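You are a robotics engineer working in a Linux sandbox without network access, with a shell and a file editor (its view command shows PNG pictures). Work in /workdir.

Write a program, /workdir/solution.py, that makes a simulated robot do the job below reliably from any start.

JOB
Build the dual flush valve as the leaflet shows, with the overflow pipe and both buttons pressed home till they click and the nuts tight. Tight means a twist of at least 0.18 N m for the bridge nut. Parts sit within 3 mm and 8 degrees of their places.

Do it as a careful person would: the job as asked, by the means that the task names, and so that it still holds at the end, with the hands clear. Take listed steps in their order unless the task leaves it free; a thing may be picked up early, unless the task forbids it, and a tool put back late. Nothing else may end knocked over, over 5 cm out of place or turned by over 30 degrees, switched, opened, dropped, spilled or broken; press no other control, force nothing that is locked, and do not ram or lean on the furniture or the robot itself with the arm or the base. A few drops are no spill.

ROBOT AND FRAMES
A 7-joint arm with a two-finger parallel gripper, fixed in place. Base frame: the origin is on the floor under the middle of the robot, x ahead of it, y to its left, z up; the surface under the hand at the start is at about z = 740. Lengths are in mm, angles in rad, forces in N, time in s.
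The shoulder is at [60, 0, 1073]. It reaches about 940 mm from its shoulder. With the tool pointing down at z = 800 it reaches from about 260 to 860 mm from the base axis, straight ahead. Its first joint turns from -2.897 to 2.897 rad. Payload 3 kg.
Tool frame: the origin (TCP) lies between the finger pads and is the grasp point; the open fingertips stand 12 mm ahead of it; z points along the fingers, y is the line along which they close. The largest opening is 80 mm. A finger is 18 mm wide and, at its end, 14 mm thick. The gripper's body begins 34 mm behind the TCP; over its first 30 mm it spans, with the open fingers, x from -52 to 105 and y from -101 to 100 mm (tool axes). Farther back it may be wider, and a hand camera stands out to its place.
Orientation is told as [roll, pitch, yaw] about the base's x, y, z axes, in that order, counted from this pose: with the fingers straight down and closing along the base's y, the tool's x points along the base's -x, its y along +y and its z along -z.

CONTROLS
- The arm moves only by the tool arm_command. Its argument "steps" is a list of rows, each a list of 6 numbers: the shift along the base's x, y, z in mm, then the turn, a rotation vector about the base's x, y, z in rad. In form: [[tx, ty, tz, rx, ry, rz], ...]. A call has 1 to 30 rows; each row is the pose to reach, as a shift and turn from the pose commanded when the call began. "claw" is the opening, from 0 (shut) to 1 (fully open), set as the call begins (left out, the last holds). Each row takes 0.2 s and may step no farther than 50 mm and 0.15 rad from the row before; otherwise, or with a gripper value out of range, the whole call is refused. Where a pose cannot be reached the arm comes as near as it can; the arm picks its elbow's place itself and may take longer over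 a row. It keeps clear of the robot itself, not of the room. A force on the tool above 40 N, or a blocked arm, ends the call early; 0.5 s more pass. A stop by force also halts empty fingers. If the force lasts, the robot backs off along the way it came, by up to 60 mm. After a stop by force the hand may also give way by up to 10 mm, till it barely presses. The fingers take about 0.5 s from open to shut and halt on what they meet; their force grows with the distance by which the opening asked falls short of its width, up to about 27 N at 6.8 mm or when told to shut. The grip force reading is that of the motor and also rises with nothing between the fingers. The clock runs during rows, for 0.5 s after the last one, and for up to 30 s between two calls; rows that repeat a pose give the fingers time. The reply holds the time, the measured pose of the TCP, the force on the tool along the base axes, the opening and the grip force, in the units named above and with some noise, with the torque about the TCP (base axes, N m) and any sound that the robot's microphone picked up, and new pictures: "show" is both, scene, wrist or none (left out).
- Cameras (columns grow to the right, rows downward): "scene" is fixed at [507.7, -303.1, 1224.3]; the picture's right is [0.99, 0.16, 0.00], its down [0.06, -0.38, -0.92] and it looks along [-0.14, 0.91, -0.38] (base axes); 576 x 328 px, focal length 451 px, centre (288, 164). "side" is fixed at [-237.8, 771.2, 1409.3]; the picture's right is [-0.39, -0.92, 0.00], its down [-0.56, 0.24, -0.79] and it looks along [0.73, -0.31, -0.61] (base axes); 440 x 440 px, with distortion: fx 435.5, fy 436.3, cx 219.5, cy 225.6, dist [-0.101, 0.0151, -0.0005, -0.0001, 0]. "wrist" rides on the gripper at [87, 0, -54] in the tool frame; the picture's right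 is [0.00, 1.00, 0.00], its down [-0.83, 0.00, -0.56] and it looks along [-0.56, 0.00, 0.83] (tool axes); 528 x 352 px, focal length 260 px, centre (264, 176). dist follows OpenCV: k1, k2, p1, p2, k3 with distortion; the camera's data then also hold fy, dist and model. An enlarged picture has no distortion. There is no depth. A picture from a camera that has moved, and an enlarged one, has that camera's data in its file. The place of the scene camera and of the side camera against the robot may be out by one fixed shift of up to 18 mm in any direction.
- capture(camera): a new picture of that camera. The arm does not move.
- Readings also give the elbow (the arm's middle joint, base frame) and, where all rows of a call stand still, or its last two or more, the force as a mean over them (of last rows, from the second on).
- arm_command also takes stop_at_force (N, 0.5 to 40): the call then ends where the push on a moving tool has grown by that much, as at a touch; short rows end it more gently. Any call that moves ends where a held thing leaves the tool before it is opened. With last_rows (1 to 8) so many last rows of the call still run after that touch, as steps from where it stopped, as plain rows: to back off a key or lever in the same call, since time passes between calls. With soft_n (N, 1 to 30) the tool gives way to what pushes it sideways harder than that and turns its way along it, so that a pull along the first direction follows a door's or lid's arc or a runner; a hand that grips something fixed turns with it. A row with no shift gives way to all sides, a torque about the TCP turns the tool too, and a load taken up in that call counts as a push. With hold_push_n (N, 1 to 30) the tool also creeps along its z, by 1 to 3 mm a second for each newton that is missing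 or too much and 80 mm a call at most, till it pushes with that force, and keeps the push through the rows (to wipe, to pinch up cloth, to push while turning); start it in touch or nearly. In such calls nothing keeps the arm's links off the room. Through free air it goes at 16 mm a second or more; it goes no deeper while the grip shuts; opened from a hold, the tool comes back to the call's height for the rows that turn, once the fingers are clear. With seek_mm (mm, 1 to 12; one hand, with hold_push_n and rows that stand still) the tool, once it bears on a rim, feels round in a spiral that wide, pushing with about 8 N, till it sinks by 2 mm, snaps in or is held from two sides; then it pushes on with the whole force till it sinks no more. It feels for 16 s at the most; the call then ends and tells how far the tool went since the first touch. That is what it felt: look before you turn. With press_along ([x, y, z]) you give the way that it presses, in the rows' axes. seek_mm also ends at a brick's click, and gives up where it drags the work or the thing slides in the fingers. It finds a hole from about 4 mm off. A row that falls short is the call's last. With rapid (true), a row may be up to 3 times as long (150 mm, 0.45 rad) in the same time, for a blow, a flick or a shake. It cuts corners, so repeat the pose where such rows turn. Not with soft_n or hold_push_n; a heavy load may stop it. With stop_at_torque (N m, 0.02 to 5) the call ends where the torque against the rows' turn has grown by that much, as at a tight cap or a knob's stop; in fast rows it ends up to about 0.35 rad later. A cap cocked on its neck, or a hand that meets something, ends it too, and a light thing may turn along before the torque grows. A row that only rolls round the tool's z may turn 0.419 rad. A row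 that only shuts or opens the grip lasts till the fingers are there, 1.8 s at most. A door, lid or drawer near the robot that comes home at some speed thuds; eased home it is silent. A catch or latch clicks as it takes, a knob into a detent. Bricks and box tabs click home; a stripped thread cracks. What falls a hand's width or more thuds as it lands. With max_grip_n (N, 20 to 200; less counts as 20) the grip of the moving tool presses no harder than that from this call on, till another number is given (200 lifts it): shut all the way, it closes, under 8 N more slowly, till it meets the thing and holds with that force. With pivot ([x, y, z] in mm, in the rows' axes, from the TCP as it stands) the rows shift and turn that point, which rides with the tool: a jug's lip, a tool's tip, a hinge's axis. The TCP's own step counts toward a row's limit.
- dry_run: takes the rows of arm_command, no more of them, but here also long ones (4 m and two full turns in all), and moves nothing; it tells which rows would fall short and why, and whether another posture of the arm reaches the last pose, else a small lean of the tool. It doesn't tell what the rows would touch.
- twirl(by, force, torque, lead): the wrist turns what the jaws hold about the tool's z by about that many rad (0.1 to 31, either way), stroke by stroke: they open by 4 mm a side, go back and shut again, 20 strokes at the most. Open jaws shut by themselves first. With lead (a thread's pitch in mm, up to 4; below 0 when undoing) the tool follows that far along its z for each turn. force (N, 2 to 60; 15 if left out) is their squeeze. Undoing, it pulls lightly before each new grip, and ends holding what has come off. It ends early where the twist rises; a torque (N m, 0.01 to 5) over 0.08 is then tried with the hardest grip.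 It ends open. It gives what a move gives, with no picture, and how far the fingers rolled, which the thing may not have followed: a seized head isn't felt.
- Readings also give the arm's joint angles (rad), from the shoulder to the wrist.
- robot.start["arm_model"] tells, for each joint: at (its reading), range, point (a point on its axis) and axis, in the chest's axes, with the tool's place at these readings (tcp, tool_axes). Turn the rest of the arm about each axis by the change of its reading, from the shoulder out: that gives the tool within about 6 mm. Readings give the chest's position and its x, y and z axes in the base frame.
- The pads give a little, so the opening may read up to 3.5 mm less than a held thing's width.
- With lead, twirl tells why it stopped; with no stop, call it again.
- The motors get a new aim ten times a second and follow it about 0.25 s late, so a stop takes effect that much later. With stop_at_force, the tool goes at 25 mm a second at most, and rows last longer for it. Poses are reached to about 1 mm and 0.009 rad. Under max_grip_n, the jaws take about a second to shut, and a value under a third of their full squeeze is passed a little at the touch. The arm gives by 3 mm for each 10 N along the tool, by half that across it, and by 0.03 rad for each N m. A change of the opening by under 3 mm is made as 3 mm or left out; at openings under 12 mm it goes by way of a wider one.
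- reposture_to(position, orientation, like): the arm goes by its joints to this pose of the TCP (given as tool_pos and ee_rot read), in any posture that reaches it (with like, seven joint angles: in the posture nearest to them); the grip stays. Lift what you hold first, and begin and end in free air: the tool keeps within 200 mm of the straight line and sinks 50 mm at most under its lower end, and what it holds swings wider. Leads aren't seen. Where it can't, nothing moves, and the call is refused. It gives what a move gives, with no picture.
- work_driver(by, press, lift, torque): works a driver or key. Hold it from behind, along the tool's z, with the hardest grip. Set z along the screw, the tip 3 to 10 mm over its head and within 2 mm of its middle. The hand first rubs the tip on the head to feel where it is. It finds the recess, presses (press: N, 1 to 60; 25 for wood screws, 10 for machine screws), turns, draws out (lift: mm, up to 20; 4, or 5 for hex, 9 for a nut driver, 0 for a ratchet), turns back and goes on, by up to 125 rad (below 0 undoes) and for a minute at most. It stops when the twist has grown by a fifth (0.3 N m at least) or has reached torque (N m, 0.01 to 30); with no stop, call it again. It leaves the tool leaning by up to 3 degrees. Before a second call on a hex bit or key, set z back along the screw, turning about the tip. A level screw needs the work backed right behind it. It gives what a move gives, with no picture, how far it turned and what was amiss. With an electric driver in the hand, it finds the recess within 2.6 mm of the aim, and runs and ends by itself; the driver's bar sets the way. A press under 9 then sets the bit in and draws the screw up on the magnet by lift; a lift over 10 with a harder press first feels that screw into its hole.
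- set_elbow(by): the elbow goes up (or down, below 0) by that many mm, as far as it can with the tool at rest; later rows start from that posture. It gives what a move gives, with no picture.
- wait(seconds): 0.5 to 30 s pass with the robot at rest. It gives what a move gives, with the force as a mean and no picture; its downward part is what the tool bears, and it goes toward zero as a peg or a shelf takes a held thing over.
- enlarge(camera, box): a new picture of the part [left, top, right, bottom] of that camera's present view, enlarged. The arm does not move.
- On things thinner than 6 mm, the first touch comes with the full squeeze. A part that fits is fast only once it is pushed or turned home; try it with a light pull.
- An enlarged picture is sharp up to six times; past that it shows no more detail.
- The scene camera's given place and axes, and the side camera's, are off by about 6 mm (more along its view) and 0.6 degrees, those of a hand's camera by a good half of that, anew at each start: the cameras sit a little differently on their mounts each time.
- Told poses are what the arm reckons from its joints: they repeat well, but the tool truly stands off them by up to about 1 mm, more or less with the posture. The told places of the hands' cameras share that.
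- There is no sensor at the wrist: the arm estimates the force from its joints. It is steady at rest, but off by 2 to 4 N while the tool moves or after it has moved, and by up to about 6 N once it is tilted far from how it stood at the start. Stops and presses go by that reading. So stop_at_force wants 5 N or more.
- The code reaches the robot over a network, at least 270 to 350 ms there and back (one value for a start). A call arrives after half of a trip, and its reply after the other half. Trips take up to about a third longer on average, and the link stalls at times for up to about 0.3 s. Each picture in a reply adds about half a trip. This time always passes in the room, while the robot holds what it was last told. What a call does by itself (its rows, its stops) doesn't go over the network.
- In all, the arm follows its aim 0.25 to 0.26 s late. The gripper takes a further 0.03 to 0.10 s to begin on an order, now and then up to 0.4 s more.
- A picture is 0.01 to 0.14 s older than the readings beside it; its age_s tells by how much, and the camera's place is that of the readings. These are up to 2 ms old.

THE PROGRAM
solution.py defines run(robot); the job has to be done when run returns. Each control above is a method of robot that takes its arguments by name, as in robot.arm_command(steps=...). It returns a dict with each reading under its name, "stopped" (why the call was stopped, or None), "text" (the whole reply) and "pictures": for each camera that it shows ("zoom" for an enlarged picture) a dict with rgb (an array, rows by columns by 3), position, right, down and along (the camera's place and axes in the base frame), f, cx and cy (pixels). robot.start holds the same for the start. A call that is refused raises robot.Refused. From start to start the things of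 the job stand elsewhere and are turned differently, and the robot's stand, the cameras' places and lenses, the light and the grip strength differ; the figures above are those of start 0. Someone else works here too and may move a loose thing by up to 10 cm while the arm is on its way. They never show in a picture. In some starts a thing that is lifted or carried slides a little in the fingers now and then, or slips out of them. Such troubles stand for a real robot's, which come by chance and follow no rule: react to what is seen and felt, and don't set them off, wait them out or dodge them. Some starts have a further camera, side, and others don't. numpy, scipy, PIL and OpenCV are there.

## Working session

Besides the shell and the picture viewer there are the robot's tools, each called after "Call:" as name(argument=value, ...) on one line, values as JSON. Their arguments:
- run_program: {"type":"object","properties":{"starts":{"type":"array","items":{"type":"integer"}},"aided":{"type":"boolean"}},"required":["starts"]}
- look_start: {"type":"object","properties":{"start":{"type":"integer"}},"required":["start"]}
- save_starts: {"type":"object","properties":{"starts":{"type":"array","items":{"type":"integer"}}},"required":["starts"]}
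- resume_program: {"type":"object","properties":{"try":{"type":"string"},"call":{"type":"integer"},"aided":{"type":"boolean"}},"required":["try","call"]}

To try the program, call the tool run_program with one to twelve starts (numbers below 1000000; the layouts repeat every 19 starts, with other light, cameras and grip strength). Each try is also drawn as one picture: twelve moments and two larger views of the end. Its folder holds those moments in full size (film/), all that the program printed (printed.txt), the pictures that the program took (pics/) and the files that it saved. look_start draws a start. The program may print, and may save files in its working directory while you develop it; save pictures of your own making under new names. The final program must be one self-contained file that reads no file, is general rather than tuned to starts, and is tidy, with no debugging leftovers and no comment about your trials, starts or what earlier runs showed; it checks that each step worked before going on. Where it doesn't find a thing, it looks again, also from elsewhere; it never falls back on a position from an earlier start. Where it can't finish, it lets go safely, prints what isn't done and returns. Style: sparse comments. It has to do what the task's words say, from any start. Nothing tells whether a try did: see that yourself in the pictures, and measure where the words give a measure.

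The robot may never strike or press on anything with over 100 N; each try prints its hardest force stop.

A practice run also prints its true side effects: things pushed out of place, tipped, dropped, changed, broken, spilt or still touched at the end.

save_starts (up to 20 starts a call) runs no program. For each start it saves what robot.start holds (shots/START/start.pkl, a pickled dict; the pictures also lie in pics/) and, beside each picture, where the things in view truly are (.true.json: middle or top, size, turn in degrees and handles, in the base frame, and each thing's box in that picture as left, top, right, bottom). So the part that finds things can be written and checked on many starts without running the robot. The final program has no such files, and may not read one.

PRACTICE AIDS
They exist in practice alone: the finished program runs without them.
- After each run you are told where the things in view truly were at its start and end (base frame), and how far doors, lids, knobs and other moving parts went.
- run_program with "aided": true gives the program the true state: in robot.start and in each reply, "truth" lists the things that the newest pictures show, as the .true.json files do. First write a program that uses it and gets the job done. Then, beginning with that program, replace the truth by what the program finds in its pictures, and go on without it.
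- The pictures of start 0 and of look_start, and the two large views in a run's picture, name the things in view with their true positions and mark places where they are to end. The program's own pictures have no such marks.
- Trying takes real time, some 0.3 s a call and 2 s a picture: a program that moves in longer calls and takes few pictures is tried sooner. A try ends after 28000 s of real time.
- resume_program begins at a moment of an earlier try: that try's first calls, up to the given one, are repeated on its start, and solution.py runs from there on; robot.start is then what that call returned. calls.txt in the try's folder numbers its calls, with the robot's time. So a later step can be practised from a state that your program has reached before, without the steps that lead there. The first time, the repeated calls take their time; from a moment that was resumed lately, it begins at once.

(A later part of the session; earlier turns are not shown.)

```bash
cd /workdir/dev; cat p5_plan.py
```

```text
# ---------------------------------------------------------------- planning

HAND = [Box((-25, 25), (-102, 102), (-64, -34)), Box((-32, 32), (-102, 102), (-100, -64)),
        Box((-53, -25), (-20, 20), (-88, -35)), Box((68, 106), (-15, 15), (-78, -35)),
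        Box((25, 76), (-9, 9), (-96, -56)), Box((-46, 46), (-46, 46), (-230, -100))]
HAND_SKIN = np.vstack([box.skin(14) for box in HAND[:4]])
PALM, ARM_RADIUS = 34.0, 62.0
# Room left for whatever stands beside the board.
KEEP_OUT = np.vstack([Box((side * x, side * 480), (-210, 150), (z - 1, z)).skin(12)
                      for side in (1, -1) for x, z in ((348, 42), (392, 72))])
FIXTURE = np.vstack([BLOCK.skin(4), PEG.skin(4)])
STAND_SKIN = np.vstack([piece.skin(4) for piece in WHOLE_STAND.pieces])
LEAFLET_SKIN = LEAFLET.pieces[0].skin(8)
STANDOFF, HOVER, EASY = 50.0, 22.0, 55.0
SPOTS = np.array([(x, y, 0.0) for x in range(-280, 281, 20) for y in range(-150, 51, 20)])


@cache
def finger_skin(width):
    return np.vstack([box.skin(4) for box in fingers(width)[::3]] + [box.corners for box in fingers(width)])


@cache
def hand_bounds(width):
    boxes = fingers(width)[:3] + HAND
    return np.array([[box.lo, box.hi] for box in boxes], np.float32).transpose(1, 2, 0)[..., None]


def height(P):
    return float((P[:, 2] - floor(P)).min())


class Room:
    """What the hand must keep clear of."""

    def __init__(self, shoulder, *clouds):
        self.shoulder, self.points = shoulder, np.vstack(clouds)
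        self.columns = np.ascontiguousarray(self.points.T, np.float32)
        self.known_holds = {}

    def gap(self, tool, width, load=None, most=12.0):
        """The least distance of the hand and of what it holds from the room, up to most."""
        P = tool.R.T.astype(np.float32) @ (self.columns - tool.p[:, None].astype(np.float32))
        gap = most
        if load is not None:
            close = np.abs(P - load.centre[:, None].astype(np.float32)).max(0) < load.shape.reach + most
            gap = load.distance(P[:, close].T).min(initial=gap)
        x, y, z = P[0], np.abs(P[1], out=P[1]), P[2]
        body = (z < most - PALM) & (y < 102 + most) & ((abs(x) < 53 + most) | (abs(x - 53) < 53 + most) & (y < 30))
        P = P[:, body | (z < 12 + most) & (abs(x) < 11 + most) & (y < width / 2 + 26 + most)]
        lo, hi = hand_bounds(round(width))
        d = np.maximum(lo - P[:, None], P[:, None] - hi)
        return float((np.sqrt((np.maximum(d, 0) ** 2).sum(0)) + np.minimum(d.max(0), 0)).min(initial=gap))

    def arm_gap(self, tool):
        _, _, wrist, elbow = posture(tool, self.shoulder)
        joints = np.float32([wrist, 0.8 * wrist + 0.2 * elbow, tool.p - HAND_LENGTH * tool.axis])
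        return min(((self.columns - p[:, None]) ** 2).sum(0).min() for p in joints) ** 0.5 - ARM_RADIUS

    def cost(self, poses, width, least=1.8, enough=np.inf):
        """How tight and how awkward these poses are; the reckoning ends early at enough."""
        cost = strain(poses[0], self.shoulder) + 0.5 * angle(poses[0].axis, -Z) / DEG
        gap = min(8.0, height(poses[0].out(HAND_SKIN)) - 0.5)

        def total():
            return cost + 90 / max(gap, least) + barrier(least - gap)

        for pose in poses:
            if total() >= enough:
                return total()
            gap = self.gap(pose, width, most=gap)
        far = strain(poses[-1], self.shoulder)
        return total() + (far if far > RULED_OUT else 0) + barrier(-self.arm_gap(poses[0]) / 3)

    def admits(self, part, held):
        """Whether the part can go to its place as it is held, with room to spare."""
        if not may_fit(part, held):
            return False
        key = part, *np.round(held.axis * 25), *np.round(held.p / 3)
        if key not in self.known_holds:
            self.known_holds[key] = next(fittings(self, part, held, 2.5), None) is not None
        return self.known_holds[key]

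    def route(self, start, goal, width, load=None):
        """The corners of the lowest free way up, across and down, or None."""
        for lift in range(0, 300, 15):
            z = max(start.p[2], goal.p[2]) + lift
            a, b = (pose.moved(Z * (z - pose.p[2])) for pose in (start, goal))
            way = course(a, b, self.shoulder, 14, 0.1)
            margin = 14 if lift else max(6, min(self.gap(pose, width, load, 15) for pose in (start, goal)) - 1)
            if all(self.gap(pose, width, load, margin) >= margin and height(pose.out(HAND_SKIN)) > 20
                   for pose in way[::5] + way):
                return [a, b, goal]
        return None


@dataclass
class Grasp:
    tool: Pose
    girth: float
    width: float
    direct: bool
    cost: float

    @property
    def before(self):
        return self.tool.moved(-STANDOFF * self.tool.axis)


# A hold is told by: spin about the part's axis, pitch against it, skew, height on the part,
# shift across and between the pads, and the spare opening. A pitch of None takes the part by its ends.
HOLD_PLAY = vec(4 * DEG, 3 * DEG, 3 * DEG, 2, 1.2, 0.7, 1)


def holds(part, pose):
    low, high = part.band
    spins = np.arange(0, 360, 10) * DEG + bearing(pose.R[2]) if part.shape.round else (0, np.pi)
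    heights = [part.grip - 1.5, *np.arange(max((low + high) / 2, high - 24), low + 2, -max(8, (high - low) / 4))]
    for size in range(0, 181, 5):
        for pitch, z, spin in product({size, -size}, heights if size else [part.grip - 3], spins):
            yield False, vec(spin, pitch * DEG, 0, z, 0, 0, 14)
    if part.shape is ROD:
        for spin, pitch in product(spins, (0, np.pi)):
            yield True, vec(spin, pitch, 0, part.shape.middle[2], 0, 0, 14)


def judge(room, part, pose, by_ends, hold, enough, most):
    """The grasp for that hold, with the cost of taking it and of what is then left to do."""
    spin, pitch, skew, z, across, between, spare = hold
    R = pose.R @ turn(Z * spin) @ DOWNWARD @ turn(Y * pitch if not by_ends else X * np.pi / 2 * np.cos(pitch))
    R = R @ turn(Z * skew)
    roll, girth = abs(R[2, 1]), part.shape.hi[2] if by_ends else part.girth
    if R[2, 2] > -0.6 or roll > 0.42 or abs(skew) > 9 * DEG or not 5 <= spare <= 14:
        return None
    centre = pose.out(part.shape.middle if by_ends else Z * z)
    width = girth + round(spare)
    tool = Pose(centre + R @ vec(across, between, -3), R)
    cost = 20 * roll + 2 * abs(skew) / DEG + 3 * abs(between) + abs(across) + 0.1 * max(0, part.grip - z)
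    fits = may_fit(part, tool.inverse() * pose)
    cost += 1.2 * angle(tool.axis, -pose.axis) / DEG if fits and part.shape is not ROD else 0
    left = 0 if fits else 50
    if left >= most or cost + left + 16 + 0.5 * angle(tool.axis, -Z) / DEG >= enough:
        return None
    tool = tool.moved(Z * max(0.0, 1.9 - min(height(tool.out(finger_skin(w))) for w in (width, girth))))
    left = effort(room, part, tool.inverse() * pose, girth)
    if left >= most:
        return None
    line = centre + grid(2, 1, R[:, 0], R[:, 2])[::3] if by_ends else pose.out(np.outer(np.arange(*part.band) + 0.5, Z))
    x, _, z = tool.into(line).T
    covered = ((abs(x) < 7) & (z > -5) & (z < 10.5)).sum()
    own = Room(room.shoulder, pose.out(part.shape.points)).gap(tool, width, most=6)
    cost += left + 60 / np.clip(covered, 1, 12) + barrier((2 if part.shape is SEAL else 5) - covered) + 12 / max(own, 1) + barrier(1.2 - own)
    way = [tool.moved(d) for d in (0 * Z, 15 * Z, 35 * Z, -20 * tool.axis, -STANDOFF * tool.axis)]
    return Grasp(tool, girth, width, left == 0, cost + room.cost(way, width, enough=enough - cost))


def plan(room, part, pose, most=np.inf):
    """The best grasp of the part with less than that effort left after it, or None."""
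    found = []
    for by_ends, hold in holds(part, pose):
        best = found[0][0].cost if found else np.inf
        grasp = judge(room, part, pose, by_ends, hold, best if best < EASY else np.inf, most)
        if grasp is not None:
            found = sorted(found + [(grasp, by_ends, hold)], key=lambda f: f[0].cost)[:12]
    chance = np.random.default_rng(0)
    for k, (grasp, by_ends, hold) in enumerate(found if found and found[0][0].cost >= EASY else ()):
        for size in np.linspace(1.5, 0.3, 150):
            trial = hold + size * HOLD_PLAY * chance.normal(size=7) * (chance.random(7) < 0.5)
            trial[6] = min(trial[6], 14) if grasp.cost < RULED_OUT else chance.uniform(5, 14)
            better = judge(room, part, pose, by_ends, trial, grasp.cost, most)
            if better is not None and better.cost < grasp.cost:
                grasp, hold = better, trial
        found[k] = grasp, by_ends, hold
    return min((f[0] for f in found if f[0].cost < RULED_OUT), key=lambda g: g.cost, default=None)


def may_fit(part, held, slack=0.0):
    """Whether the part is held straight enough for its place; held is its pose in the tool's frame."""
    return angle(held.axis, -Z) < slack + DEG * {ROD: 52, PIPE: 11, BRIDGE: 11}.get(part.shape, 16)


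def fittings(room, part, held, least):
    """Ever better poses in which to let the part go at its place."""
    best = RULED_OUT
    for spin in np.arange(0, 360, 6 if part.shape.round else 180) * DEG:
        tool = part.place * at(0, 0, 0, spin) * held.inverse()
        if not part.seat.p[:2].any():
            tip = tool.into(VALVE.pose.out(Z * part.tip))[2] - 11 * np.sin(angle(tool.axis, -Z))
            tool = tool.moved(Z * max(0, 4 - PALM - tip) / -tool.axis[2])
        rise = part.tip + HOVER - (tool * held).p[2]
        cost = room.cost([tool.moved(Z * z) for z in np.linspace(0, rise, 5)], part.girth + 8, least, best)
        if cost < best:
            best = cost
            yield tool


def fitting(room, part, held):
    """The best pose in which to let the part go at its place, or None."""
    return [None, *fittings(room, part, held, 1.2)][-1] if may_fit(part, held, 4 * DEG) else None


def from_above(room, point, width):
    """The best pose with the fingers straight down at the point."""
    poses = [Pose(point, hand_attitude(yaw)) for yaw in np.arange(0, 360, 10) * DEG]
    return min(poses, key=lambda pose: room.cost([pose.moved(Z * z) for z in (0, 20, 40)], width, 1.2))


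def release(part, held, girth, lying, leeway=1.0):
    """How to hold the tool over level ground so that the part, let go, comes to rest upright or lying.
    Returns the tool's pose and the angle that the part has left to fall, or None."""
    slack = leeway * DEG * (14 if lying else {NUT: 24, TUBE: 13, PIPE: 6, ROD: 1}.get(part.shape, 32))
    axis = DOWNWARD @ held.axis
    fault = swing(axis, unit(level(axis)) if lying else Z)
    for left in np.arange(max(0, norm(fault) - 48 * DEG), min(slack, norm(fault)) + 1e-6, 3 * DEG):
        R = turn(fault - unit(fault) * left) @ DOWNWARD
        load = Body(part.shape, Pose(0 * Z, R) * held)
        tool = Pose(-Z * load.points[:, 2].min() - level(load.centre), R)
        if min(tool.out(finger_skin(girth + 8))[:, 2].min(), tool.out(HAND_SKIN)[:, 2].min() - 3) > 4 - 3 * leeway:
            return tool, left
    return None


def effort(room, part, held, girth):
    """What is still to do with the part held so, in the units of Room.cost."""
    if room.admits(part, held):
        return 0.0
    upright = part.shape is not ROD and release(part, held, girth, False)
    if upright:
        return 50 + upright[1] / DEG
    if part.shape.round and part.shape is not SEAL and release(part, held, girth, True):
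        return 80 if part.shape is ROD else 150
    return np.inf


def open_spots(room, radius):
    """Places on the board with the most room round them, in easy reach."""
    things = room.points[room.points[:, 2] > 2, :2]
    free = np.array([np.hypot(*(things - spot[:2]).T).min() for spot in SPOTS])
    merit = np.minimum(free, 110) - 0.3 * abs(np.hypot(*(SPOTS - room.shoulder)[:, :2].T) - 590)
    spots = []
    for k in np.argsort(-merit):
        if free[k] > radius + 15 and all(norm(SPOTS[k] - spot) > 70 for spot in spots):
            spots.append(SPOTS[k])
    return spots[:6]


def setting_down(room, part, held, girth, aside=False):
    """The tool's pose for setting the part down so that it can be taken better, and where it will rest."""
    for lying in (False, True) if part.shape is not ROD or aside else (True,):
        way = release(part, held, girth, lying) or release(part, held, girth, lying, 1.25)
        if way is None:
            continue
        poses = [at(*spot, yaw) * way[0] for spot in open_spots(room, part.shape.reach)
                 for yaw in np.arange(0, 360, 30) * DEG]
        costs = [room.cost([pose, pose.moved(Z * 40)], girth + 8, 1.0) + 0.2 * k for k, pose in enumerate(poses)]
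        best, found = (np.inf, None), 0
        for k in np.argsort(costs)[:20]:
            if costs[k] > RULED_OUT or found > 3 * lying:
                break
            load = poses[k] * held
            R = turn(swing(load.axis, unit(level(load.axis)) if lying else Z)) @ load.R
            rest = centred(part.shape, resting(part.shape, R, load.out(part.shape.middle)[None])[0], R).pose
            grasp = plan(room, part, rest, 79 if lying and part.shape is not ROD else 1)
            if grasp is not None:
                found += 1
                best = min(best, (grasp.cost + costs[k], (poses[k], rest)), key=lambda option: option[0])
        if found:
            return best[1]
    return None
```

```bash
cd /workdir/dev; cat p6_job.py
```

```text
# ---------------------------------------------------------------- the job

TABLE_HEIGHT = 740.0
# Round the stand, for calibration: yaw and lean in degrees, distance.
ORBIT = (-60, 0, 300), (-15, 15, 330), (30, -10, 260), (75, 0, 340), (120, 15, 280), (165, 20, 270)
# Over the board, for the survey: the camera's place, yaw and lean in degrees.
STATIONS = ([(vec(x, -220, 330), 90, -10) for x in (-220, 0, 220)]
            + [(vec(x, 100, 390), 260, 20) for x in (200, 0, -200)])
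SEARCH_ORDER = "green", "blue", "gold", "black", "grey", "white", "chrome"


class Trouble(Exception):
    pass


class Scene:
    """Where things are, and the looking that finds it out."""

    def __init__(self, arm):
        self.arm, self.parts = arm, kit()
        VALVE.pose = ORIGIN
        self.fixed = [VALVE, Body(Shape(BLOCK), ORIGIN)]
        self.fixed_points, self.surveys = None, 0
        self.parts[0].pose = SEAL_REST

    def bodies(self, *without):
        return self.fixed + [part.body for part in self.parts if (part.fitted or part.pose) and part not in without]

    def fitted(self, *without):
        return [part.body for part in self.parts if part.fitted and part not in without]

    def room(self, *without):
        parts = [body.points for body in self.bodies(*without)[len(self.fixed):]]
        return Room(self.arm.shoulder, self.fixed_points, VALVE.pose.out(STAND_SKIN), *parts)

    def travel(self, goal, carried=None, held=None):
        arm = self.arm
        load = Body(carried.shape, held) if carried else None
        way = self.room(carried).route(arm.aim, goal, arm.width, load)
        if way is None:
            raise Trouble("there is no free way")
        for pose in way:
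            if norm(pose.p - arm.aim.p) + 100 * norm(pose.R - arm.aim.R) > 0.5 and arm.move(pose):
                raise Trouble(f"the arm stopped on its way: {arm.reply['stopped']}")

    def find_jig(self):
        arm = self.arm
        ahead = bearing(arm.tool.p - arm.shoulder)
        for swivel, yaw in product(vec(0, -35, 35) * DEG, vec(0, -50, 50, -100, 100) * DEG):
            spot = level(arm.shoulder) + 460 * heading(ahead + swivel) + (TABLE_HEIGHT + 390) * Z
            arm.move(Pose(spot, hand_attitude(ahead + swivel + yaw)))
            score, jig = find_stand(arm.look(), TABLE_HEIGHT - TABLE_TOP)
            if score > 0.35:
                arm.mount[:] = 0
                jig, score = calibrate(self.orbit(jig.out(85 * Z)), jig, arm.mount)
                if score > LIKELY:
                    arm.work_in(jig)
                    self.fixed_points = np.vstack([FIXTURE, KEEP_OUT])
                    return
        raise Trouble("the valve stand is nowhere to be seen")

    def orbit(self, point):
        arm, views = self.arm, []
        out = bearing(point - arm.shoulder)
        for yaw, lean, distance in ORBIT:
            for more in range(0, 31, 10):
                R = hand_attitude(out + yaw * DEG, (lean + more) * DEG, out)
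                pose = facing(point, R, distance)
                pose = facing(point, R, distance + 1.3 * max(0, point[2] + 125 - pose.p[2]))
                if strain(pose, arm.shoulder) < RULED_OUT:
                    arm.move(pose)
                    views.append(arm.look(point, 80))
                    break
        return views

    def overview(self):
        arm, views = self.arm, []
        aside = (0, 1, -1)[self.surveys % 3]
        self.surveys += 1
        for spot, yaw, lean in STATIONS:
            spot, yaw = spot + 60 * aside * X, yaw + 15 * aside
            out = bearing(spot - arm.shoulder)
            R = hand_attitude(min(yaw * DEG, out + 185 * DEG), lean * DEG, out)
            poses = [Pose(spot - R @ LENS + shift * heading(out), R) for shift in sorted(range(-150, 151, 15), key=abs)]
            self.travel(next((pose for pose in poses if strain(pose, arm.shoulder) < RULED_OUT), poses[0]))
            arm.straighten()
            views.append(arm.panorama())
            views[-1].white = board_tone(views[-1])
        arm.white = np.median([view.white for view in views], 0) * [1, 1, np.nan]
        return views

    def survey(self):
        """Looks the whole board over and finds every loose part that isn't where it was."""
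        views = self.overview()
        if len(self.fixed) < 3:
            score, leaflet = find_leaflet(views)
            self.fixed.append(Body(LEAFLET, leaflet))
            self.fixed_points = np.vstack([FIXTURE, KEEP_OUT[~bare_table(views, KEEP_OUT)], leaflet.out(LEAFLET_SKIN)])
        else:
            self.track_stand(views, self.fitted(), True)
        loose = [part for part in self.parts if not part.fitted]
        for part in loose:
            if part.pose is not None and settle(views, part, part.body, self.screens(part, views))[0] < LIKELY:
                self.look_again(part)
        loose.sort(key=lambda part: (SEARCH_ORDER.index(part.colour), -part.shape.reach))
        doubtful = []
        for tilts, part in product([(0,), (35, 90)], loose):
            if part.pose is None:
                doubtful += self.search(part, views, tilts)
        for _, part, body in sorted(doubtful, key=lambda find: -find[0]):
            if part.pose is None and not overlaps(body, self.bodies()):
                part.pose = body.pose

    def screens(self, part, views):
        return near(self.bodies(part), part.body.centre, views, part.shape.reach)

    def search(self, part, views, tilts):
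        """Sets the part's pose if it shows beyond doubt; else returns the doubtful finds."""
        known, doubtful = self.bodies(), []
        for _, seed in candidates(views, part, tilts, known):
            score, body = identify(views, part, seed, known)
            if score < 0.2:
                continue
            if score < 0.65 or body.pose.axis[2] < 0.9999 or not on_level(body):
                score, body = identify(self.close_ups(body, part), part, body, known)
            margin = score - enough_for(part)
            if margin > 0.13 and not overlaps(body, known):
                part.pose = body.pose
                return []
            if margin > 0:
                doubtful.append((margin, part, body))
        return doubtful

    def vantages(self, body, part, count):
        """Poses from which the body shows well, from different sides."""
        shoulder, room, centre = self.arm.shoulder, self.room(), body.centre
        out = bearing(centre - shoulder)
        options = []
        for yaw in np.arange(-105, 176, 35) * DEG:
            poses = [facing(centre, hand_attitude(out + yaw, lean * DEG, out), distance)
                     for distance in (240, 300, 380) for lean in (0, 12, -12, 24)]
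            costs = [strain(pose, shoulder) + 0.8 * k for k, pose in enumerate(poses)]
            for k in np.argsort(costs):
                pose = poses[k]
                if costs[k] < RULED_OUT and room.gap(pose, 80, most=25) >= 25 and room.arm_gap(pose) > 10:
                    eye = pose.out(LENS)
                    P = body.edges(eye)[0][::3]
                    hidden = np.any([b.hides(P, eye) for b in self.bodies(part)], 0).mean()
                    options.append((costs[k] + 60 * hidden, yaw, pose))
                    break
        chosen = []
        while options and len(chosen) < count:
            _, yaw, pose = min(options, key=lambda option: option[0])
            chosen.append(pose)
            options = [option for option in options if abs(option[1] - yaw) > 50 * DEG]
        return chosen

    def close_ups(self, body, part, count=2):
        views = []
        for pose in self.vantages(body, part, count):
            self.travel(pose)
            views.append(self.arm.look(body.centre, body.shape.reach + 22))
        return views

    def look_again(self, part):
        for count in 2, 4:
            views = self.close_ups(part.body, part, count)
            score, body = settle(views, part, part.body, self.screens(part, views))
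            if score < 0.6 or body.pose.axis[2] < 0.9999:
                score, body = max((score, body), identify(views, part, part.body, self.bodies(part)),
                                  key=lambda fit: fit[0])
            if abs(score - enough_for(part) + 0.05) > 0.1:
                break
        part.pose = body.pose if score > enough_for(part) - 0.04 else None

    def locate(self, part):
        """Brings the part's pose up to date, looking everywhere if it has gone."""
        for last in False, False, True:
            if part.pose is not None:
                self.look_again(part)
            if part.pose is not None or last:
                return
            self.survey()

    def track_stand(self, views, screens, wide):
        """Brings the stand's pose up to date; wide lets it have moved far."""
        stand, shifts = Body(STAND, VALVE.pose), grid(16, 2)
        best = 0.0, stand
        for yaw in np.arange(-15, 16, 3) * DEG if wide else ():
            guess = Body(STAND, VALVE.pose.turned(Z * yaw, VALVE.pose.p))
            scores = sum(edge_scores(view, guess, shifts, 2, screens) for view in views)
            if scores.max() > best[0]:
                best = scores.max(), Body(STAND, guess.pose.moved(shifts[scores.argmax()]))
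        fits = [refine(views, guess, play((1, 1, 0.05), yaw=0.01), (3, 2, 1.2, 0.7), screens)
                for guess in (stand, best[1])[:1 + wide]]
        shares = [np.mean([agreement(view, fit, screens)[0] for view in views]) for fit in fits]
        if max(shares) < 0.3:
            raise Trouble("the stand doesn't show where it was")
        pose = fits[np.argmax(shares)].pose
        VALVE.pose = Pose(level(pose.p), pose.R)

    def find_on_stand(self, part):
        """The part as it is seen on its guide, or None."""
        arm, whole, close = self.arm, [], []
        for pose in self.vantages(part.body, part, 4):
            self.travel(pose)
            whole.append(arm.look(VALVE.centre, 105))
            close.append(arm.look(part.body.centre, part.shape.reach + 22))
            if len(whole) > 1:
                self.track_stand(whole, self.fitted(), True)
                score, body = on_guide(whole + close, part, self.screens(part, close))
                if score > (SURE if len(whole) < 4 else LIKELY):
                    return body
        return None


def on_guide(views, part, screens):
    """The part's likeliest pose along its guide, with the belief in it."""
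    lifts = np.arange(-1, part.tip + 3 - part.seat.p[2], 0.5)
    seated, shifts = Body(part.shape, part.place), np.outer(lifts, Z)
    scores = sum(edge_scores(view, seated, shifts, 1) * colour_scores(view, seated, part.colour, shifts)
                 for view in views)
    guesses = [part.body.pose]
    for _ in range(3):
        guesses.append(part.place.moved(shifts[scores.argmax()]))
        scores[abs(lifts - lifts[scores.argmax()]) < 3] = 0
    fits = [refine(views, Body(part.shape, pose), play((0.4, 0.4, 1.5), 0.01, 0.003), screens=screens)
            for pose in guesses]
    fits.append(refine(views, Body(part.shape, part.place.moved(shifts[-10])), play((2, 2, 3), 0.2, 0.003),
                       (4, 3, 2, 1.2, 0.7), screens))
    return max(((belief(views, part, fit, screens), fit) for fit in fits), key=lambda option: option[0])


def bare_table(views, P):
    """Under which of the points some view shows the table and nothing on it."""
    bare = np.zeros(len(P), bool)
    patches = level(P)[:, None] + TABLE_TOP * Z + grid(24, 12)
    for view in views:
        hits = gather(view.cache["paper"], 1, view.pixel(patches.reshape(-1, 3)), np.zeros((1, 2)))
        bare |= hits.reshape(len(P), -1).mean(1) > 0.9
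    return bare
```

```bash
cd /workdir/dev; cat p7_work.py; cat dbg.py d2.py ed.py
```

```text
TIGHT, TIGHT_ENOUGH = 0.27, 0.21
SEATED = 3.0


@dataclass
class Load:
    """What the hand holds, how it was taken, and its pose in the tool's frame."""

    part: Part
    grasp: Grasp
    held: Pose

    def raised(self, tool, z):
        """The tool's pose with the part's foot at that height."""
        return tool.moved(Z * (z - (tool * self.held).p[2]))

    def lined_up(self, tool, place):
        """The tool's pose, changed as little as may be, that holds the part straight over the place."""
        pose = tool * self.held
        fault = swing(pose.axis, Z)
        if not self.part.shape.round:
            fault += Z * np.arctan(np.tan(bearing(place.R[:, 0]) - bearing(pose.R[:, 0])))
        return tool.turned(fault, pose.p).moved(level(place.p - pose.p))


def in_hand(view, tool, body):
    """The held body as the view shows it, and the agreement. Between the pads it may sag and swing."""
    y = tool.R[:, 1]
    sag = unit((Z @ y) * y - Z)
    shifts = [np.r_[d, 0, 0, 0] for d in (1.5 * sag, 0.7 * y)]
    turns = [np.r_[np.cross(w, body.centre - tool.p), w] for w in (0.02 * y, 0.01 * np.cross(y, sag))]
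    best = -1.0, body
    for pitch, drop in product((0, 0.1, -0.1, 0.2, -0.2), (0, 3, 6, -3, 9)):
        guess = Body(body.shape, body.pose.turned(y * pitch, tool.p).moved(sag * drop))
        fit = refine([view], guess, np.array(shifts + turns), (2, 1.2, 0.7, 0.4, 0.3))
        share = agreement(view, fit)[0] - 0.1 * bool(pitch or drop)
        best = max(best, (share, fit), key=lambda option: option[0])
        if best[0] > SURE and drop == 9:
            break
    return best


class Fitter:
    def __init__(self, robot):
        self.arm = Arm(robot)
        self.scene = Scene(self.arm)
        self.load = None

    def build(self):
        self.scene.find_jig()
        self.scene.survey()
        for part in self.scene.parts:
            self.fit(part)

    def fit(self, part):
        setbacks = 0
        for _ in range(16):
            try:
                self.secure(part) if part.fitted else self.bring(part)
            except Trouble as trouble:
                setbacks += 1
                if setbacks > 7:
                    raise
                print(f"Setback: {trouble}.")
                self.let_go()
                if not part.fitted:
                    self.scene.survey()
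            if part.done:
                return
        raise Trouble(f"the {part.name} won't go home")

    def bring(self, part):
        """Takes the part to its place, or else to where it can be taken better."""
        scene = self.scene
        scene.locate(part)
        if part.pose is None:
            # The stand is the one place left to look.
            part.fitted = True
            raise Trouble(f"the {part.name} is nowhere to be seen")
        grasp = plan(scene.room(part), part, part.pose)
        if grasp is None:
            return self.make_room(part)
        self.take(part, grasp)
        tool = fitting(scene.room(part), part, self.load.held) if grasp.direct else None
        self.set_down() if tool is None else self.put_on(tool)

    def make_room(self, part):
        scene = self.scene
        others = [other for other in scene.parts if other.pose is not None and not other.fitted and other is not part]
        for other in sorted(others, key=lambda other: norm(other.body.centre - part.body.centre))[:4]:
            if plan(scene.room(part, other), part, part.pose):
                scene.locate(other)
                grasp = other.pose and plan(scene.room(other), other, other.pose)
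                if grasp is not None:
                    self.take(other, grasp)
                    return self.set_down(aside=True)
        raise Trouble(f"the fingers can't get at the {part.name}")

    def take(self, part, grasp):
        arm, scene = self.arm, self.scene
        arm.grip(grasp.width)
        scene.travel(grasp.before)
        views = [arm.look(part.body.centre, part.shape.reach + 12)]
        screens = scene.screens(part, views)
        body = refine(views, part.body, play((2, 2, 0.05)), (2, 1.2, 0.7, 0.5), screens)
        if belief(views, part, body, screens) < 0.3:
            raise Trouble(f"the {part.name} isn't where it was")
        grasp.tool = grasp.tool.moved(body.centre - part.body.centre)
        part.pose = body.pose
        arm.move(grasp.tool.moved(-22 * grasp.tool.axis), stride=15)
        arm.move(grasp.tool, stride=3, stop_at_force=8)
        if norm(arm.tool.p - grasp.tool.p) > 3:
            raise Trouble(f"the fingers met something by the {part.name}")
        arm.grip(0)
        if abs(arm.width - grasp.girth + 1) > 3.5:
            raise Trouble(f"the fingers missed the {part.name}")
        held = arm.tool.inverse() * part.pose
        self.load = Load(part, grasp, held.moved(-Y * held.out(part.shape.middle)[1]))
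        if arm.move(arm.aim.moved(30 * Z), stride=10):
            raise Trouble(f"the {part.name} didn't come along")
        self.sight_load()

    def holding(self):
        return self.load is not None and abs(self.arm.width - self.load.grasp.girth + 1) < 4

    def sight_load(self):
        arm, load = self.arm, self.load
        body = Body(load.part.shape, arm.tool * load.held)
        share, body = in_hand(arm.look(body.centre, body.shape.reach + 12), arm.tool, body)
        if share < 0.3 or not self.holding():
            raise Trouble(f"the {load.part.name} isn't in the fingers as it was")
        load.held = arm.tool.inverse() * body.pose

    def sight_place(self, part):
        """Where the part has to go, as seen from above it."""
        arm = self.arm
        screens = self.scene.fitted(part.onto)
        if self.load:
            screens.append(Body(part.shape, arm.tool * self.load.held))
        self.scene.track_stand([arm.look()], screens, False)
        if part.onto is None:
            return part.place
        view = arm.look(level(part.place.p) + Z * part.tip, 40)
        seen = refine([view], part.onto.body, play((0.3, 0.3, 0.05), yaw=0.003), (1.5, 1.0, 0.6, 0.4), screens)
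        return seen.pose * part.onto.seat.inverse() * part.seat

    def set_down(self, aside=False):
        load = self.load
        way = setting_down(self.scene.room(load.part), load.part, load.held, load.grasp.girth, aside)
        if way is None:
            raise Trouble(f"there is no place for the {load.part.name}")
        self.put_down(way[0])
        load.part.pose = way[1]

    def put_down(self, tool):
        arm, load = self.arm, self.load
        self.scene.travel(tool.moved(20 * Z), load.part, load.held)
        arm.move(tool.moved(-1.5 * Z), stride=2, stop_at_force=6)
        arm.unload()
        self.let_go(put_back=False)

    def let_go(self, put_back=True):
        """Opens the hand, after putting back what it still holds, and draws it clear."""
        arm, load = self.arm, self.load
        arm.pause()
        if put_back and load and not load.part.fitted:
            if self.holding():
                with suppress(Trouble):
                    return self.put_down(load.grasp.tool)
            load.part.fitted = norm(level((arm.tool * load.held).p - load.part.place.p)) < 15
        self.load = None
        if arm.shut:
            arm.grip(arm.width + 9)
        arm.move(arm.aim.moved(40 * Z), stride=20)

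    def put_on(self, tool):
        arm, load = self.arm, self.load
        part, clicks = load.part, arm.clicks
        for _ in range(3):
            self.scene.travel(load.raised(tool, part.tip + HOVER), part, load.held)
            self.sight_load()
            tool = load.lined_up(tool, self.sight_place(part))
            if self.enter(tool):
                break
        else:
            self.scene.travel(load.raised(tool, part.tip + HOVER), part, load.held)
            raise Trouble(f"the {part.name} doesn't go on")
        part.fitted, part.lift = True, part.proud
        # A short part has led the hand to where it goes in; a tall one has rather leant over.
        goal = arm.aim.moved(Z * min(0, tool.p[2] - arm.aim.p[2]) + level(tool.p - arm.aim.p) * part.grip / 100)
        if part.clicks:
            arm.push(goal.moved(-3 * Z), 27, till_click=True)
        elif part.shape is TUBE:
            arm.push(goal.moved(-2 * Z), 33)
        elif part.shape is not NUT:
            arm.push(goal, 36 if part.shape is SEAL else 7)
        part.locked = part.clicks and arm.clicks > clicks
        if part.shape is SEAL:
            part.lift = (arm.tool * load.held).p[2] - part.seat.p[2]
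        arm.unload()
        self.let_go()

    def enter(self, tool):
        """Starts the part on its guide; returns whether it is on."""
        arm, load = self.arm, self.load
        part = load.part
        goal = load.raised(tool, max(part.tip - 12, part.seat.p[2] + part.proud))
        force = 30 if part.shape is SEAL else 7
        arm.reach(load.raised(tool, part.tip + 4))
        if self.holding():
            arm.push(goal, force)
        if self.holding() and arm.tool.p[2] > goal.p[2] + 2.5:
            arm.unload()
            arm.seek(force)
        if not self.holding():
            raise Trouble(f"the {part.name} has left the fingers")
        return arm.tool.p[2] < goal.p[2] + 2.5

    def secure(self, part):
        """Looks at the part on the stand, and does what is still needed."""
        body = self.scene.find_on_stand(part)
        if body is None:
            part.fitted, part.pose = False, None
            raise Trouble(f"the {part.name} isn't on the stand")
        part.lift = body.pose.p[2] - part.seat.p[2]
        started = body.pose.p[2] < part.tip - 3 and angle(body.pose.axis, Z) < 8 * DEG
        needs_lock = part.clicks or part.shape is NUT
        if started and (part.shape is SEAL or part.lift < SEATED and part.locked == needs_lock):
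            part.done = True
            part.lift = 0.0
        elif started and part.shape is NUT:
            self.tighten(part)
        elif started and (part.clicks or part.shape is TUBE):
            self.press(part)
        else:
            part.fitted, part.pose = False, body.pose

    def hover_over(self, part, height, width):
        """Brings the empty hand over the fitted part; returns the tool's pose for that height above its foot."""
        arm, scene = self.arm, self.scene
        tool = from_above(scene.room(part), part.place.p + Z * height, width)
        arm.grip(width)
        scene.travel(tool.moved(Z * (part.lift + 35)))
        return tool.moved(level(self.sight_place(part).p - tool.p) + Z * part.lift)

    def press(self, part):
        """Presses the part home with the shut fingertips."""
        arm, clicks = self.arm, self.arm.clicks
        tool = self.hover_over(part, part.shape.hi[2] + 12, 0)
        arm.reach(tool.moved(5 * Z))
        there = arm.push(tool.moved(-Z * (part.lift + 3)), 36, stride=2, till_click=True)
        part.locked = part.clicks and (arm.clicks > clicks or not there and part.lift < 1.8)
        arm.move(tool.moved(35 * Z))

    def tighten(self, part):
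        arm = self.arm
        tool = self.hover_over(part, part.grip + 2, part.girth + 12)
        arm.reach(tool.moved(16 * Z))
        arm.move(tool, stride=3, stop_at_force=8)
        if norm(arm.tool.p - tool.p) > 3:
            raise Trouble(f"the fingers met something by the {part.name}")
        if part.locked:
            # It has seized above the bridge: undo it and start it again.
            arm.twirl(-5, TIGHT)
            part.locked = False
        down = part.seat.p[2] + part.grip + 3.5
        stops, misses = 0, 0
        while stops < 2 and misses < 8 and arm.tool.p[2] > down - 5:
            # A weak grip may slip short of the full torque.
            by = 2.5 if stops or misses > 3 else 6 if arm.tool.p[2] < down else 20
            tight = arm.twirl(by, TIGHT if misses < 4 else TIGHT_ENOUGH)
            stops, misses = stops + tight, misses + (not tight)
        part.locked = stops > 0
        arm.move(arm.aim.moved(40 * Z), stride=20)


def run(robot):
    fitter = Fitter(robot)
    try:
        fitter.build()
    except (Trouble, robot.Refused) as trouble:
        print(f"Stopped: {trouble}.")
        with suppress(Trouble, robot.Refused):
            fitter.let_go()
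    undone = [part.name for part in fitter.scene.parts if not part.done]
    print(f"Not in place: {', '.join(undone)}." if undone else "The valve is built.")
"""Development wrapper: logs calls and saves overlays."""
import lib, pickle, time, cv2, numpy as np
from lib import *
np.set_printoptions(precision=2, suppress=True, linewidth=200)
class Spy:
    def __init__(s, robot): s.r=robot; s.start=robot.start; s.Refused=robot.Refused; s.n=0; s.loud=False; s.truth={}; s.t=0; s.take(robot.start)
    def take(s,r):
        s.t=r.get('t',s.t)
        for t in r.get('truth') or []: s.truth[t['name']]=t
    def __getattr__(s,name):
        def call(**kw):
            r=getattr(s.r,name)(**kw); s.n+=1; s.take(r)
            if name not in ('enlarge','capture','dry_run','twirl') or r.get('heard'):
                known=('t','tool_pos','ee_rot','contact_force','ft_torque','width','finger_force','joint angles','elbow','joints allow a turn about the tool\'s z of','chest position','chest axes','stops so far')
                extra=[l for l in r['text'].split('\n') if l.split(':')[0] not in known]
                if s.loud or extra and not all(e.startswith(('mean force','fingers rolled','strokes')) for e in extra) or r.get('stopped'):
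                    print('  #%d %s'%(s.n,name),[k for k in kw if k!='steps'],'F',r['contact_force'],'w',r['width'],[e[:200] if 'as much as was asked' not in e else e[:17] for e in extra])
            return r
        return call
def overlay(view,bodies,name):
    im=cv2.resize(view.rgb[...,::-1].copy(),None,fx=1,fy=1)
    for b,col in zip(bodies,[(0,0,255),(0,255,0),(255,0,255),(0,255,255)]*9):
        for u,v in view.outline(b)[1]:
            if 0<=u<im.shape[1]-1 and 0<=v<im.shape[0]-1: im[int(round(v)),int(round(u))]=col
    cv2.imwrite(name,im)
def state(scene):
    a=scene.arm
    return dict(valve=(VALVE.pose.p,VALVE.pose.R),frame=(a.frame.p,a.frame.R),mount=a.mount.copy(),white=a.white,fixed=scene.fixed_points,leaf=(scene.fixed[2].pose.p,scene.fixed[2].pose.R),parts=[(None if p.pose is None else (p.pose.p,p.pose.R),p.fitted) for p in scene.parts],more=[(p.lift,p.locked,p.done) for p in scene.parts],surveys=scene.surveys)
def restore(scene,S):
    a=scene.arm; a.work_in(Pose(*S['frame'])); a.mount[:]=S['mount']; a.white=S['white']; VALVE.pose=Pose(*S['valve']) if 'valve' in S else ORIGIN; scene.fixed_points=S['fixed']; scene.fixed.append(Body(LEAFLET,Pose(*S['leaf'])))
    for p,(pose,f) in zip(scene.parts,S['parts']): p.pose=pose and Pose(*pose); p.fitted=p.done=f
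    for p,m in zip(scene.parts,S.get('more',())): p.lift,p.locked,p.done=m
    scene.surveys=S.get('surveys',1)
def show(scene):
    for p in scene.parts: print('  ',p.name,None if p.pose is None else (p.body.centre.round(1),round(angle(p.pose.axis,Z)/DEG)))

def resume(robot,path):
    """A Fitter in the state saved at path."""
    robot=Spy(robot); r=dict(robot.wait(seconds=0.5)); r['arm_model']={'point':[[60.,0,0]]}; robot.start=r
    f=Fitter(robot); restore(f.scene,pickle.load(open(path,'rb'))); robot.n+=int(path.split('state')[1][:-4]); return robot,f

def hooks(f):
    arm=f.arm; sc=f.scene; f.kept=[]
    def dbg(tag,view,part,seen,*a):
        print(tag,*[np.array(x) for x in a]); overlay(view,[seen],'%s%d_%d.png'%(tag,sc.parts.index(part),f.robot.n))
    def keep(tag,view,part,body):
        f.kept.append(dict(tag=tag,n=f.robot.n,k=sc.parts.index(part),view={k:v for k,v in view.__dict__.items() if k!='cache'},pose=(body.pose.p,body.pose.R),tool=(arm.tool.p,arm.tool.R),width=arm.width,valve=(VALVE.pose.p,VALVE.pose.R)))
    f.dbg=dbg; f.keep=keep
def thaw(d):
    v=View.__new__(View); v.__dict__.update(d); v.cache={}; return v

def trace(robot):
    """Logs the library's steps to log.txt; keeps views and states."""
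    import builtins, os
    out=open('log.txt','w',buffering=1); t0=time.time(); L=dict(views=[],states={},marks=[])
    def log(*a): builtins.print(*a,file=out)
    globals()['print']=log
    def both(*a): builtins.print(*a); log(*a)
    lib.print=both
    def wrap(owner,name,before=None,after=None):
        f=getattr(owner,name)
        def g(*a,**k):
            if before: before(*a,**k)
            r=f(*a,**k)
            if after: after(r,*a,**k)
            return r
        setattr(owner,name,g)
    def head(tag):
        def h(f,*a,**k):
            log('== %s %s #%d t%.0f real%.0f'%(tag,getattr(a[0],'name','') if a else '',robot.n,robot.t,time.time()-t0))
            sc=getattr(f,'scene',f)
            if len(sc.fixed)>2 and tag in('bring','secure','survey'): pickle.dump(state(sc),open('state%d.pkl'%robot.n,'wb'))
        return h
    for n in 'bring secure press tighten make_room set_down'.split(): wrap(Fitter,n,head(n))
    wrap(Scene,'survey',head('survey'),lambda r,sc:log('  missing',[p.name for p in sc.parts if not p.fitted and p.pose is None],'tilted',[(p.name,round(angle(p.pose.axis,Z)/DEG)) for p in sc.parts if not p.fitted and p.pose and p.pose.axis[2]<.999]))
    wrap(Scene,'find_jig',None,lambda r,sc:log('jig',sc.arm.frame.p,sc.arm.mount))
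    wrap(Scene,'look_again',None,lambda r,sc,p:log('  again',p.name,p.pose and (p.body.centre.round(1),round(angle(p.pose.axis,Z)/DEG))))
    wrap(Fitter,'take',lambda f,p,g:log('  take lean%.0f pitch%.0f cost%.0f w%.0f'%(angle(g.tool.axis,-Z)/DEG,angle(g.tool.axis,-p.pose.axis)/DEG,g.cost,g.width),g.direct))
    wrap(lib,'in_hand',None,lambda r,v,t,b:log('  held %.2f'%r[0],(r[1].pose.p-b.pose.p)@t.R,(r[1].pose.axis-b.pose.axis)@t.R))
    wrap(Scene,'track_stand',None,lambda r,sc,v,s,w:log('  stand',np.round([agreement(x,Body(STAND,VALVE.pose),s)[0] for x in v],2),VALVE.pose.p[:2],'%.3f'%bearing(VALVE.pose.R[:,0])))
    wrap(lib,'on_guide',None,lambda r,v,p,s:log('  guide %.2f'%r[0],r[1].pose.p-p.place.p,'tilt %.0f'%(angle(r[1].pose.axis,Z)/DEG)))
    wrap(Arm,'push',None,lambda r,a,g,f,**k:log('  push',f,r,a.tool.p-g.p,a.force))
    wrap(Arm,'seek',None,lambda r,a,f:log('  seek',a.tool.p))
    wrap(Arm,'twirl',None,lambda r,a,by,tq:log('  twirl',by,tq,r,a.tool.p,a.reply.get('fingers rolled'),a.reply.get('strokes'),'' if r else a.reply['stopped']))
    wrap(lib,'identify',None,lambda r,v,p,seed,*a:r[0]>.3 and log('    id',p.name,[x.n for x in v] if len(v)<5 else 'pan','%.2f'%r[0],r[1].centre.round(),round(angle(r[1].pose.axis,Z)/DEG)))
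    def kept(v,a,pic):
        v.n=robot.n
        d={k:x for k,x in v.__dict__.items() if k not in('cache','rgb','free')}; d.update(n=robot.n,tool=(a.tool.p,a.tool.R),width=a.width,rgb=cv2.imencode('.png',v.rgb)[1],free=cv2.imencode('.png',v.free)[1]); pickle.dump(d,vf); vf.flush()
    vf=open('views.pkl','wb'); wrap(Arm,'view',None,kept)
def views_of(run):
    out={}
    with open(run+'/views.pkl','rb') as f:
        while True:
            try: d=pickle.load(f)
            except EOFError: return out
            d['rgb']=cv2.imdecode(d['rgb'],-1); d['free']=cv2.imdecode(d['free'],-1); out[d['n']]=thaw(d)
def marked(view,body,screens=(),k=3):
    """Crop with the edge points coloured by support."""
    P,uv,n,w=view.outline(body); limit=max(1.0,.4*view.scale(body.centre)); off,st=view.match(uv,n,int(limit+1.5)); good=np.minimum(2.5*st,1)*(abs(off)<limit)
    g=view.rgb[...,::-1].astype(float); im=cv2.resize((g*140/g.mean()).clip(0,255).astype(np.uint8),None,fx=k,fy=k,interpolation=cv2.INTER_CUBIC)
    for (u,v),q,ww in zip((uv+.5)*k-.5,good,w): cv2.circle(im,(int(round(u)),int(round(v))),1,(0,int(255*q),int(255*(1-q))),-1)
    lo=((uv.min(0)-15)*k).clip(0).astype(int); hi=((uv.max(0)+15)*k).astype(int); return im[lo[1]:hi[1],lo[0]:hi[0]]
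def side(ims,name='/workdir/v1.png'):
    h=max(i.shape[0] for i in ims); cv2.imwrite(name,np.hstack([cv2.copyMakeBorder(i,0,h-i.shape[0],0,4,0) for i in ims]))
from dbg import *
import sys
def offline(path, shoulder_base=(60,0,1073)):
    S=pickle.load(open(path,'rb'))
    class A: pass
    a=A(); a.frame=at(0,0,0); a.mount=np.zeros(6); a.shoulder=Pose(*S['frame']).into(shoulder_base); a.work_in=lambda f:None
    sc=Scene(a); restore(sc,S); return sc
if __name__=='__main__':
    sc=offline('/workdir/runs/021_start6/state132.pkl'); show(sc); print(sc.arm.shoulder)
    p=sc.parts[1]; room=sc.room(p)
    import lib
    found=[]
    for e,h in holds(p,p.pose):
        g=judge(room,p,p.pose,e,h,np.inf,np.inf)
        if g and g.cost<RULED_OUT: found.append((g.cost,h,g))
    found.sort(key=lambda f:f[0])
    for c,h,g in found[:25]:
        held=g.tool.inverse()*p.pose
        print(round(c),(h[:3]/DEG).round(),h[3],may_fit(p,held),fitting(room,p,held) is not None)
def sub(f,*pairs):
    s=open(f).read()
    for a,b in zip(pairs[::2],pairs[1::2]):
        assert a in s,(f,a); s=s.replace(a,b)
    open(f,'w').write(s)
```

```bash
cd /workdir/runs; cat 026_start61/printed.txt | head -60; echo ------; grep -n "==\|#\|Setback\|stand " 026_start61/log.txt | sed -n 1,200p | tail -110
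```

```text
Setback: the large float isn't where it was.
Setback: the stand doesn't show where it was.
Setback: the stand doesn't show where it was.
Setback: the stand doesn't show where it was.
Setback: the stand doesn't show where it was.
Setback: the stand doesn't show where it was.
Setback: the stand doesn't show where it was.
Setback: the stand doesn't show where it was.
Stopped: the stand doesn't show where it was.
Not in place: blue push rod, small button, large button.
------
2:== survey  #14 t22 real23
21:== bring flush seal #88 t165 real780
26:  stand [0.81] [ 0.31 -0.27] -0.001
29:== secure flush seal #130 t270 real1412
30:  stand [0.75 0.76] [0.27 0.39] -0.001
32:== bring lift tube #138 t279 real1423
37:  stand [0.68] [0.07 0.68] 0.001
40:== secure lift tube #193 t357 real1583
41:  stand [0.79 0.8 ] [0.3 0.5] 0.001
43:== bring ballast ring #201 t366 real1593
48:  stand [0.73] [0.36 0.56] -0.001
51:== secure ballast ring #243 t427 real1654
52:  stand [0.81 0.82] [0.28 0.62] 0.000
54:== bring large float #251 t436 real1663
57:Setback: the large float isn't where it was.
58:== survey  #263 t459 real1681
59:  stand [0.85 0.79 0.69 0.76 0.76 0.73] [0.17 0.66] -0.001
63:== bring large float #313 t522 real1740
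68:  stand [0.76] [0.33 0.44] -0.000
71:== secure large float #359 t589 real1823
72:  stand [0.76 0.79] [0.16 0.49] 0.001
74:== bring small float #368 t599 real1833
79:  stand [0.76] [0.15 0.7 ] -0.001
81:  #397 arm_command ['hold_push_n', 'seek_mm', 'press_along'] F [-1.5, -1.1, -0.1] w 40.3 ['mean force: [-2.37, 0.11, 2.79]', 'the tool went since the first touch: [0.2, -1.3, -34.4]', 'stopped in row 3: it sank and bears again, or is held from two sides; the commanded pose is now the measured one']
84:== secure small float #401 t652 real1928
85:  stand [0.78 0.77] [0.16 0.49] 0.001
87:== bring overflow pipe #410 t664 real1940
92:  stand [0.84] [0.37 0.4 ] 0.000
94:  #445 arm_command [] F [-6.2, -5.2, 21.5] w 24.1 ['heard: snap']
96:== secure overflow pipe #449 t724 real2033
97:  stand [0.76 0.82] [0.25 0.64] 0.000
99:== bring valve bridge #456 t732 real2042
104:  stand [0.87] [0.19 0.72] 0.001
107:== secure valve bridge #495 t791 real2111
108:  stand [0.85 0.83] [0.17 0.8 ] 0.001
110:== bring left bridge nut #504 t802 real2122
115:  stand [0.66] [0.12 0.78] 0.002
117:== secure left bridge nut #534 t850 real2179
118:  stand [0.88 0.83] [0.08 0.78] 0.000
120:== tighten left bridge nut #542 t860 real2188
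121:  stand [0.76] [0.05 0.63] -0.001
126:== secure left bridge nut #553 t1033 real2608
127:  stand [0.85 0.81] [-0.11  0.59] 0.002
129:== bring right bridge nut #561 t1043 real2618
134:  stand [0.72] [-0.06  0.42] 0.003
136:== secure right bridge nut #588 t1088 real2670
137:  stand [0.78 0.88] [0.12 0.7 ] 0.005
139:== tighten right bridge nut #595 t1096 real2679
140:  stand [0.73] [0.23 0.49] 0.004
144:== secure right bridge nut #605 t1263 real3039
145:  stand [0.76 0.86] [ 0.52 -0.06] -0.002
147:== bring green push rod #614 t1275 real3050
152:  stand [0.62] [0.84 0.2 ] -0.002
155:== secure green push rod #650 t1328 real3108
156:  stand [0.86 0.81] [0.43 0.28] -0.001
158:== bring blue push rod #657 t1335 real3116
162:  #669 arm_command ['stop_at_force'] F [-1.3, -0.6, -1.0] w 29.2 ['the forearm leant on something, up to 8 N']
163:  #670 arm_command ['claw'] F [-1.5, 0.6, -1.0] w 14.8 ['mean force: [-1.35, 0.71, -0.97]', 'the forearm leant on something, up to 10 N']
164:  #671 arm_command [] F [-0.9, -0.2, -0.5] w 14.8 ['the forearm leant on something, up to 9 N']
166:== set_down  #672 t1368 real3155
167:  #676 arm_command ['stop_at_force'] F [-1.4, 1.1, -0.4] w 14.8 ['stopped in row 11']
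168:== bring blue push rod #679 t1387 real3187
174:Setback: the stand doesn't show where it was.
175:== survey  #707 t1441 real3251
176:  stand [0.8  0.84 0.81 0.55 0.35 0.  ] [0.06 0.03] -0.001
178:== bring blue push rod #751 t1488 real3298
184:Setback: the stand doesn't show where it was.
185:== survey  #778 t1550 real3362
186:  stand [0.85 0.78 0.59 0.65 0.69 0.51] [0.27 0.05] -0.004
188:== bring blue push rod #822 t1596 real3406
194:Setback: the stand doesn't show where it was.
195:== survey  #850 t1659 real3471
196:  stand [0.85 0.74 0.7  0.66 0.6  0.58] [0.17 0.08] -0.003
198:== bring blue push rod #894 t1704 real3516
204:Setback: the stand doesn't show where it was.
205:  #918 arm_command ['stop_at_force'] F [-1.9, 1.0, -0.6] w 15.2 ['stopped in row 11']
206:== survey  #921 t1767 real3580
207:  stand [0.8  0.85 0.83 0.62 0.47 0.6 ] [ 0.16 -0.03] -0.000
209:== bring blue push rod #967 t1817 real3630
215:Setback: the stand doesn't show where it was.
216:  #991 arm_command ['stop_at_force'] F [-2.0, 0.9, -1.7] w 15.2 ['stopped in row 11']
217:== survey  #994 t1878 real3690
218:  stand [0.83 0.78 0.64 0.65 0.77 0.54] [0.28 0.06] -0.004
220:== bring blue push rod #1039 t1925 real3736
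226:Setback: the stand doesn't show where it was.
227:== survey  #1066 t1988 real3799
228:  stand [0.86 0.73 0.65 0.58 0.74 0.56] [ 0.24 -0.07] -0.004
230:== bring blue push rod #1108 t2032 real3841
236:Setback: the stand doesn't show where it was.
237:== survey  #1135 t2096 real3908
238:  stand [0.82 0.85 0.8  0.62 0.64 0.  ] [0.23 0.1 ] -0.000
240:== bring blue push rod #1180 t2149 real3958
246:Stopped: the stand doesn't show where it was.
```

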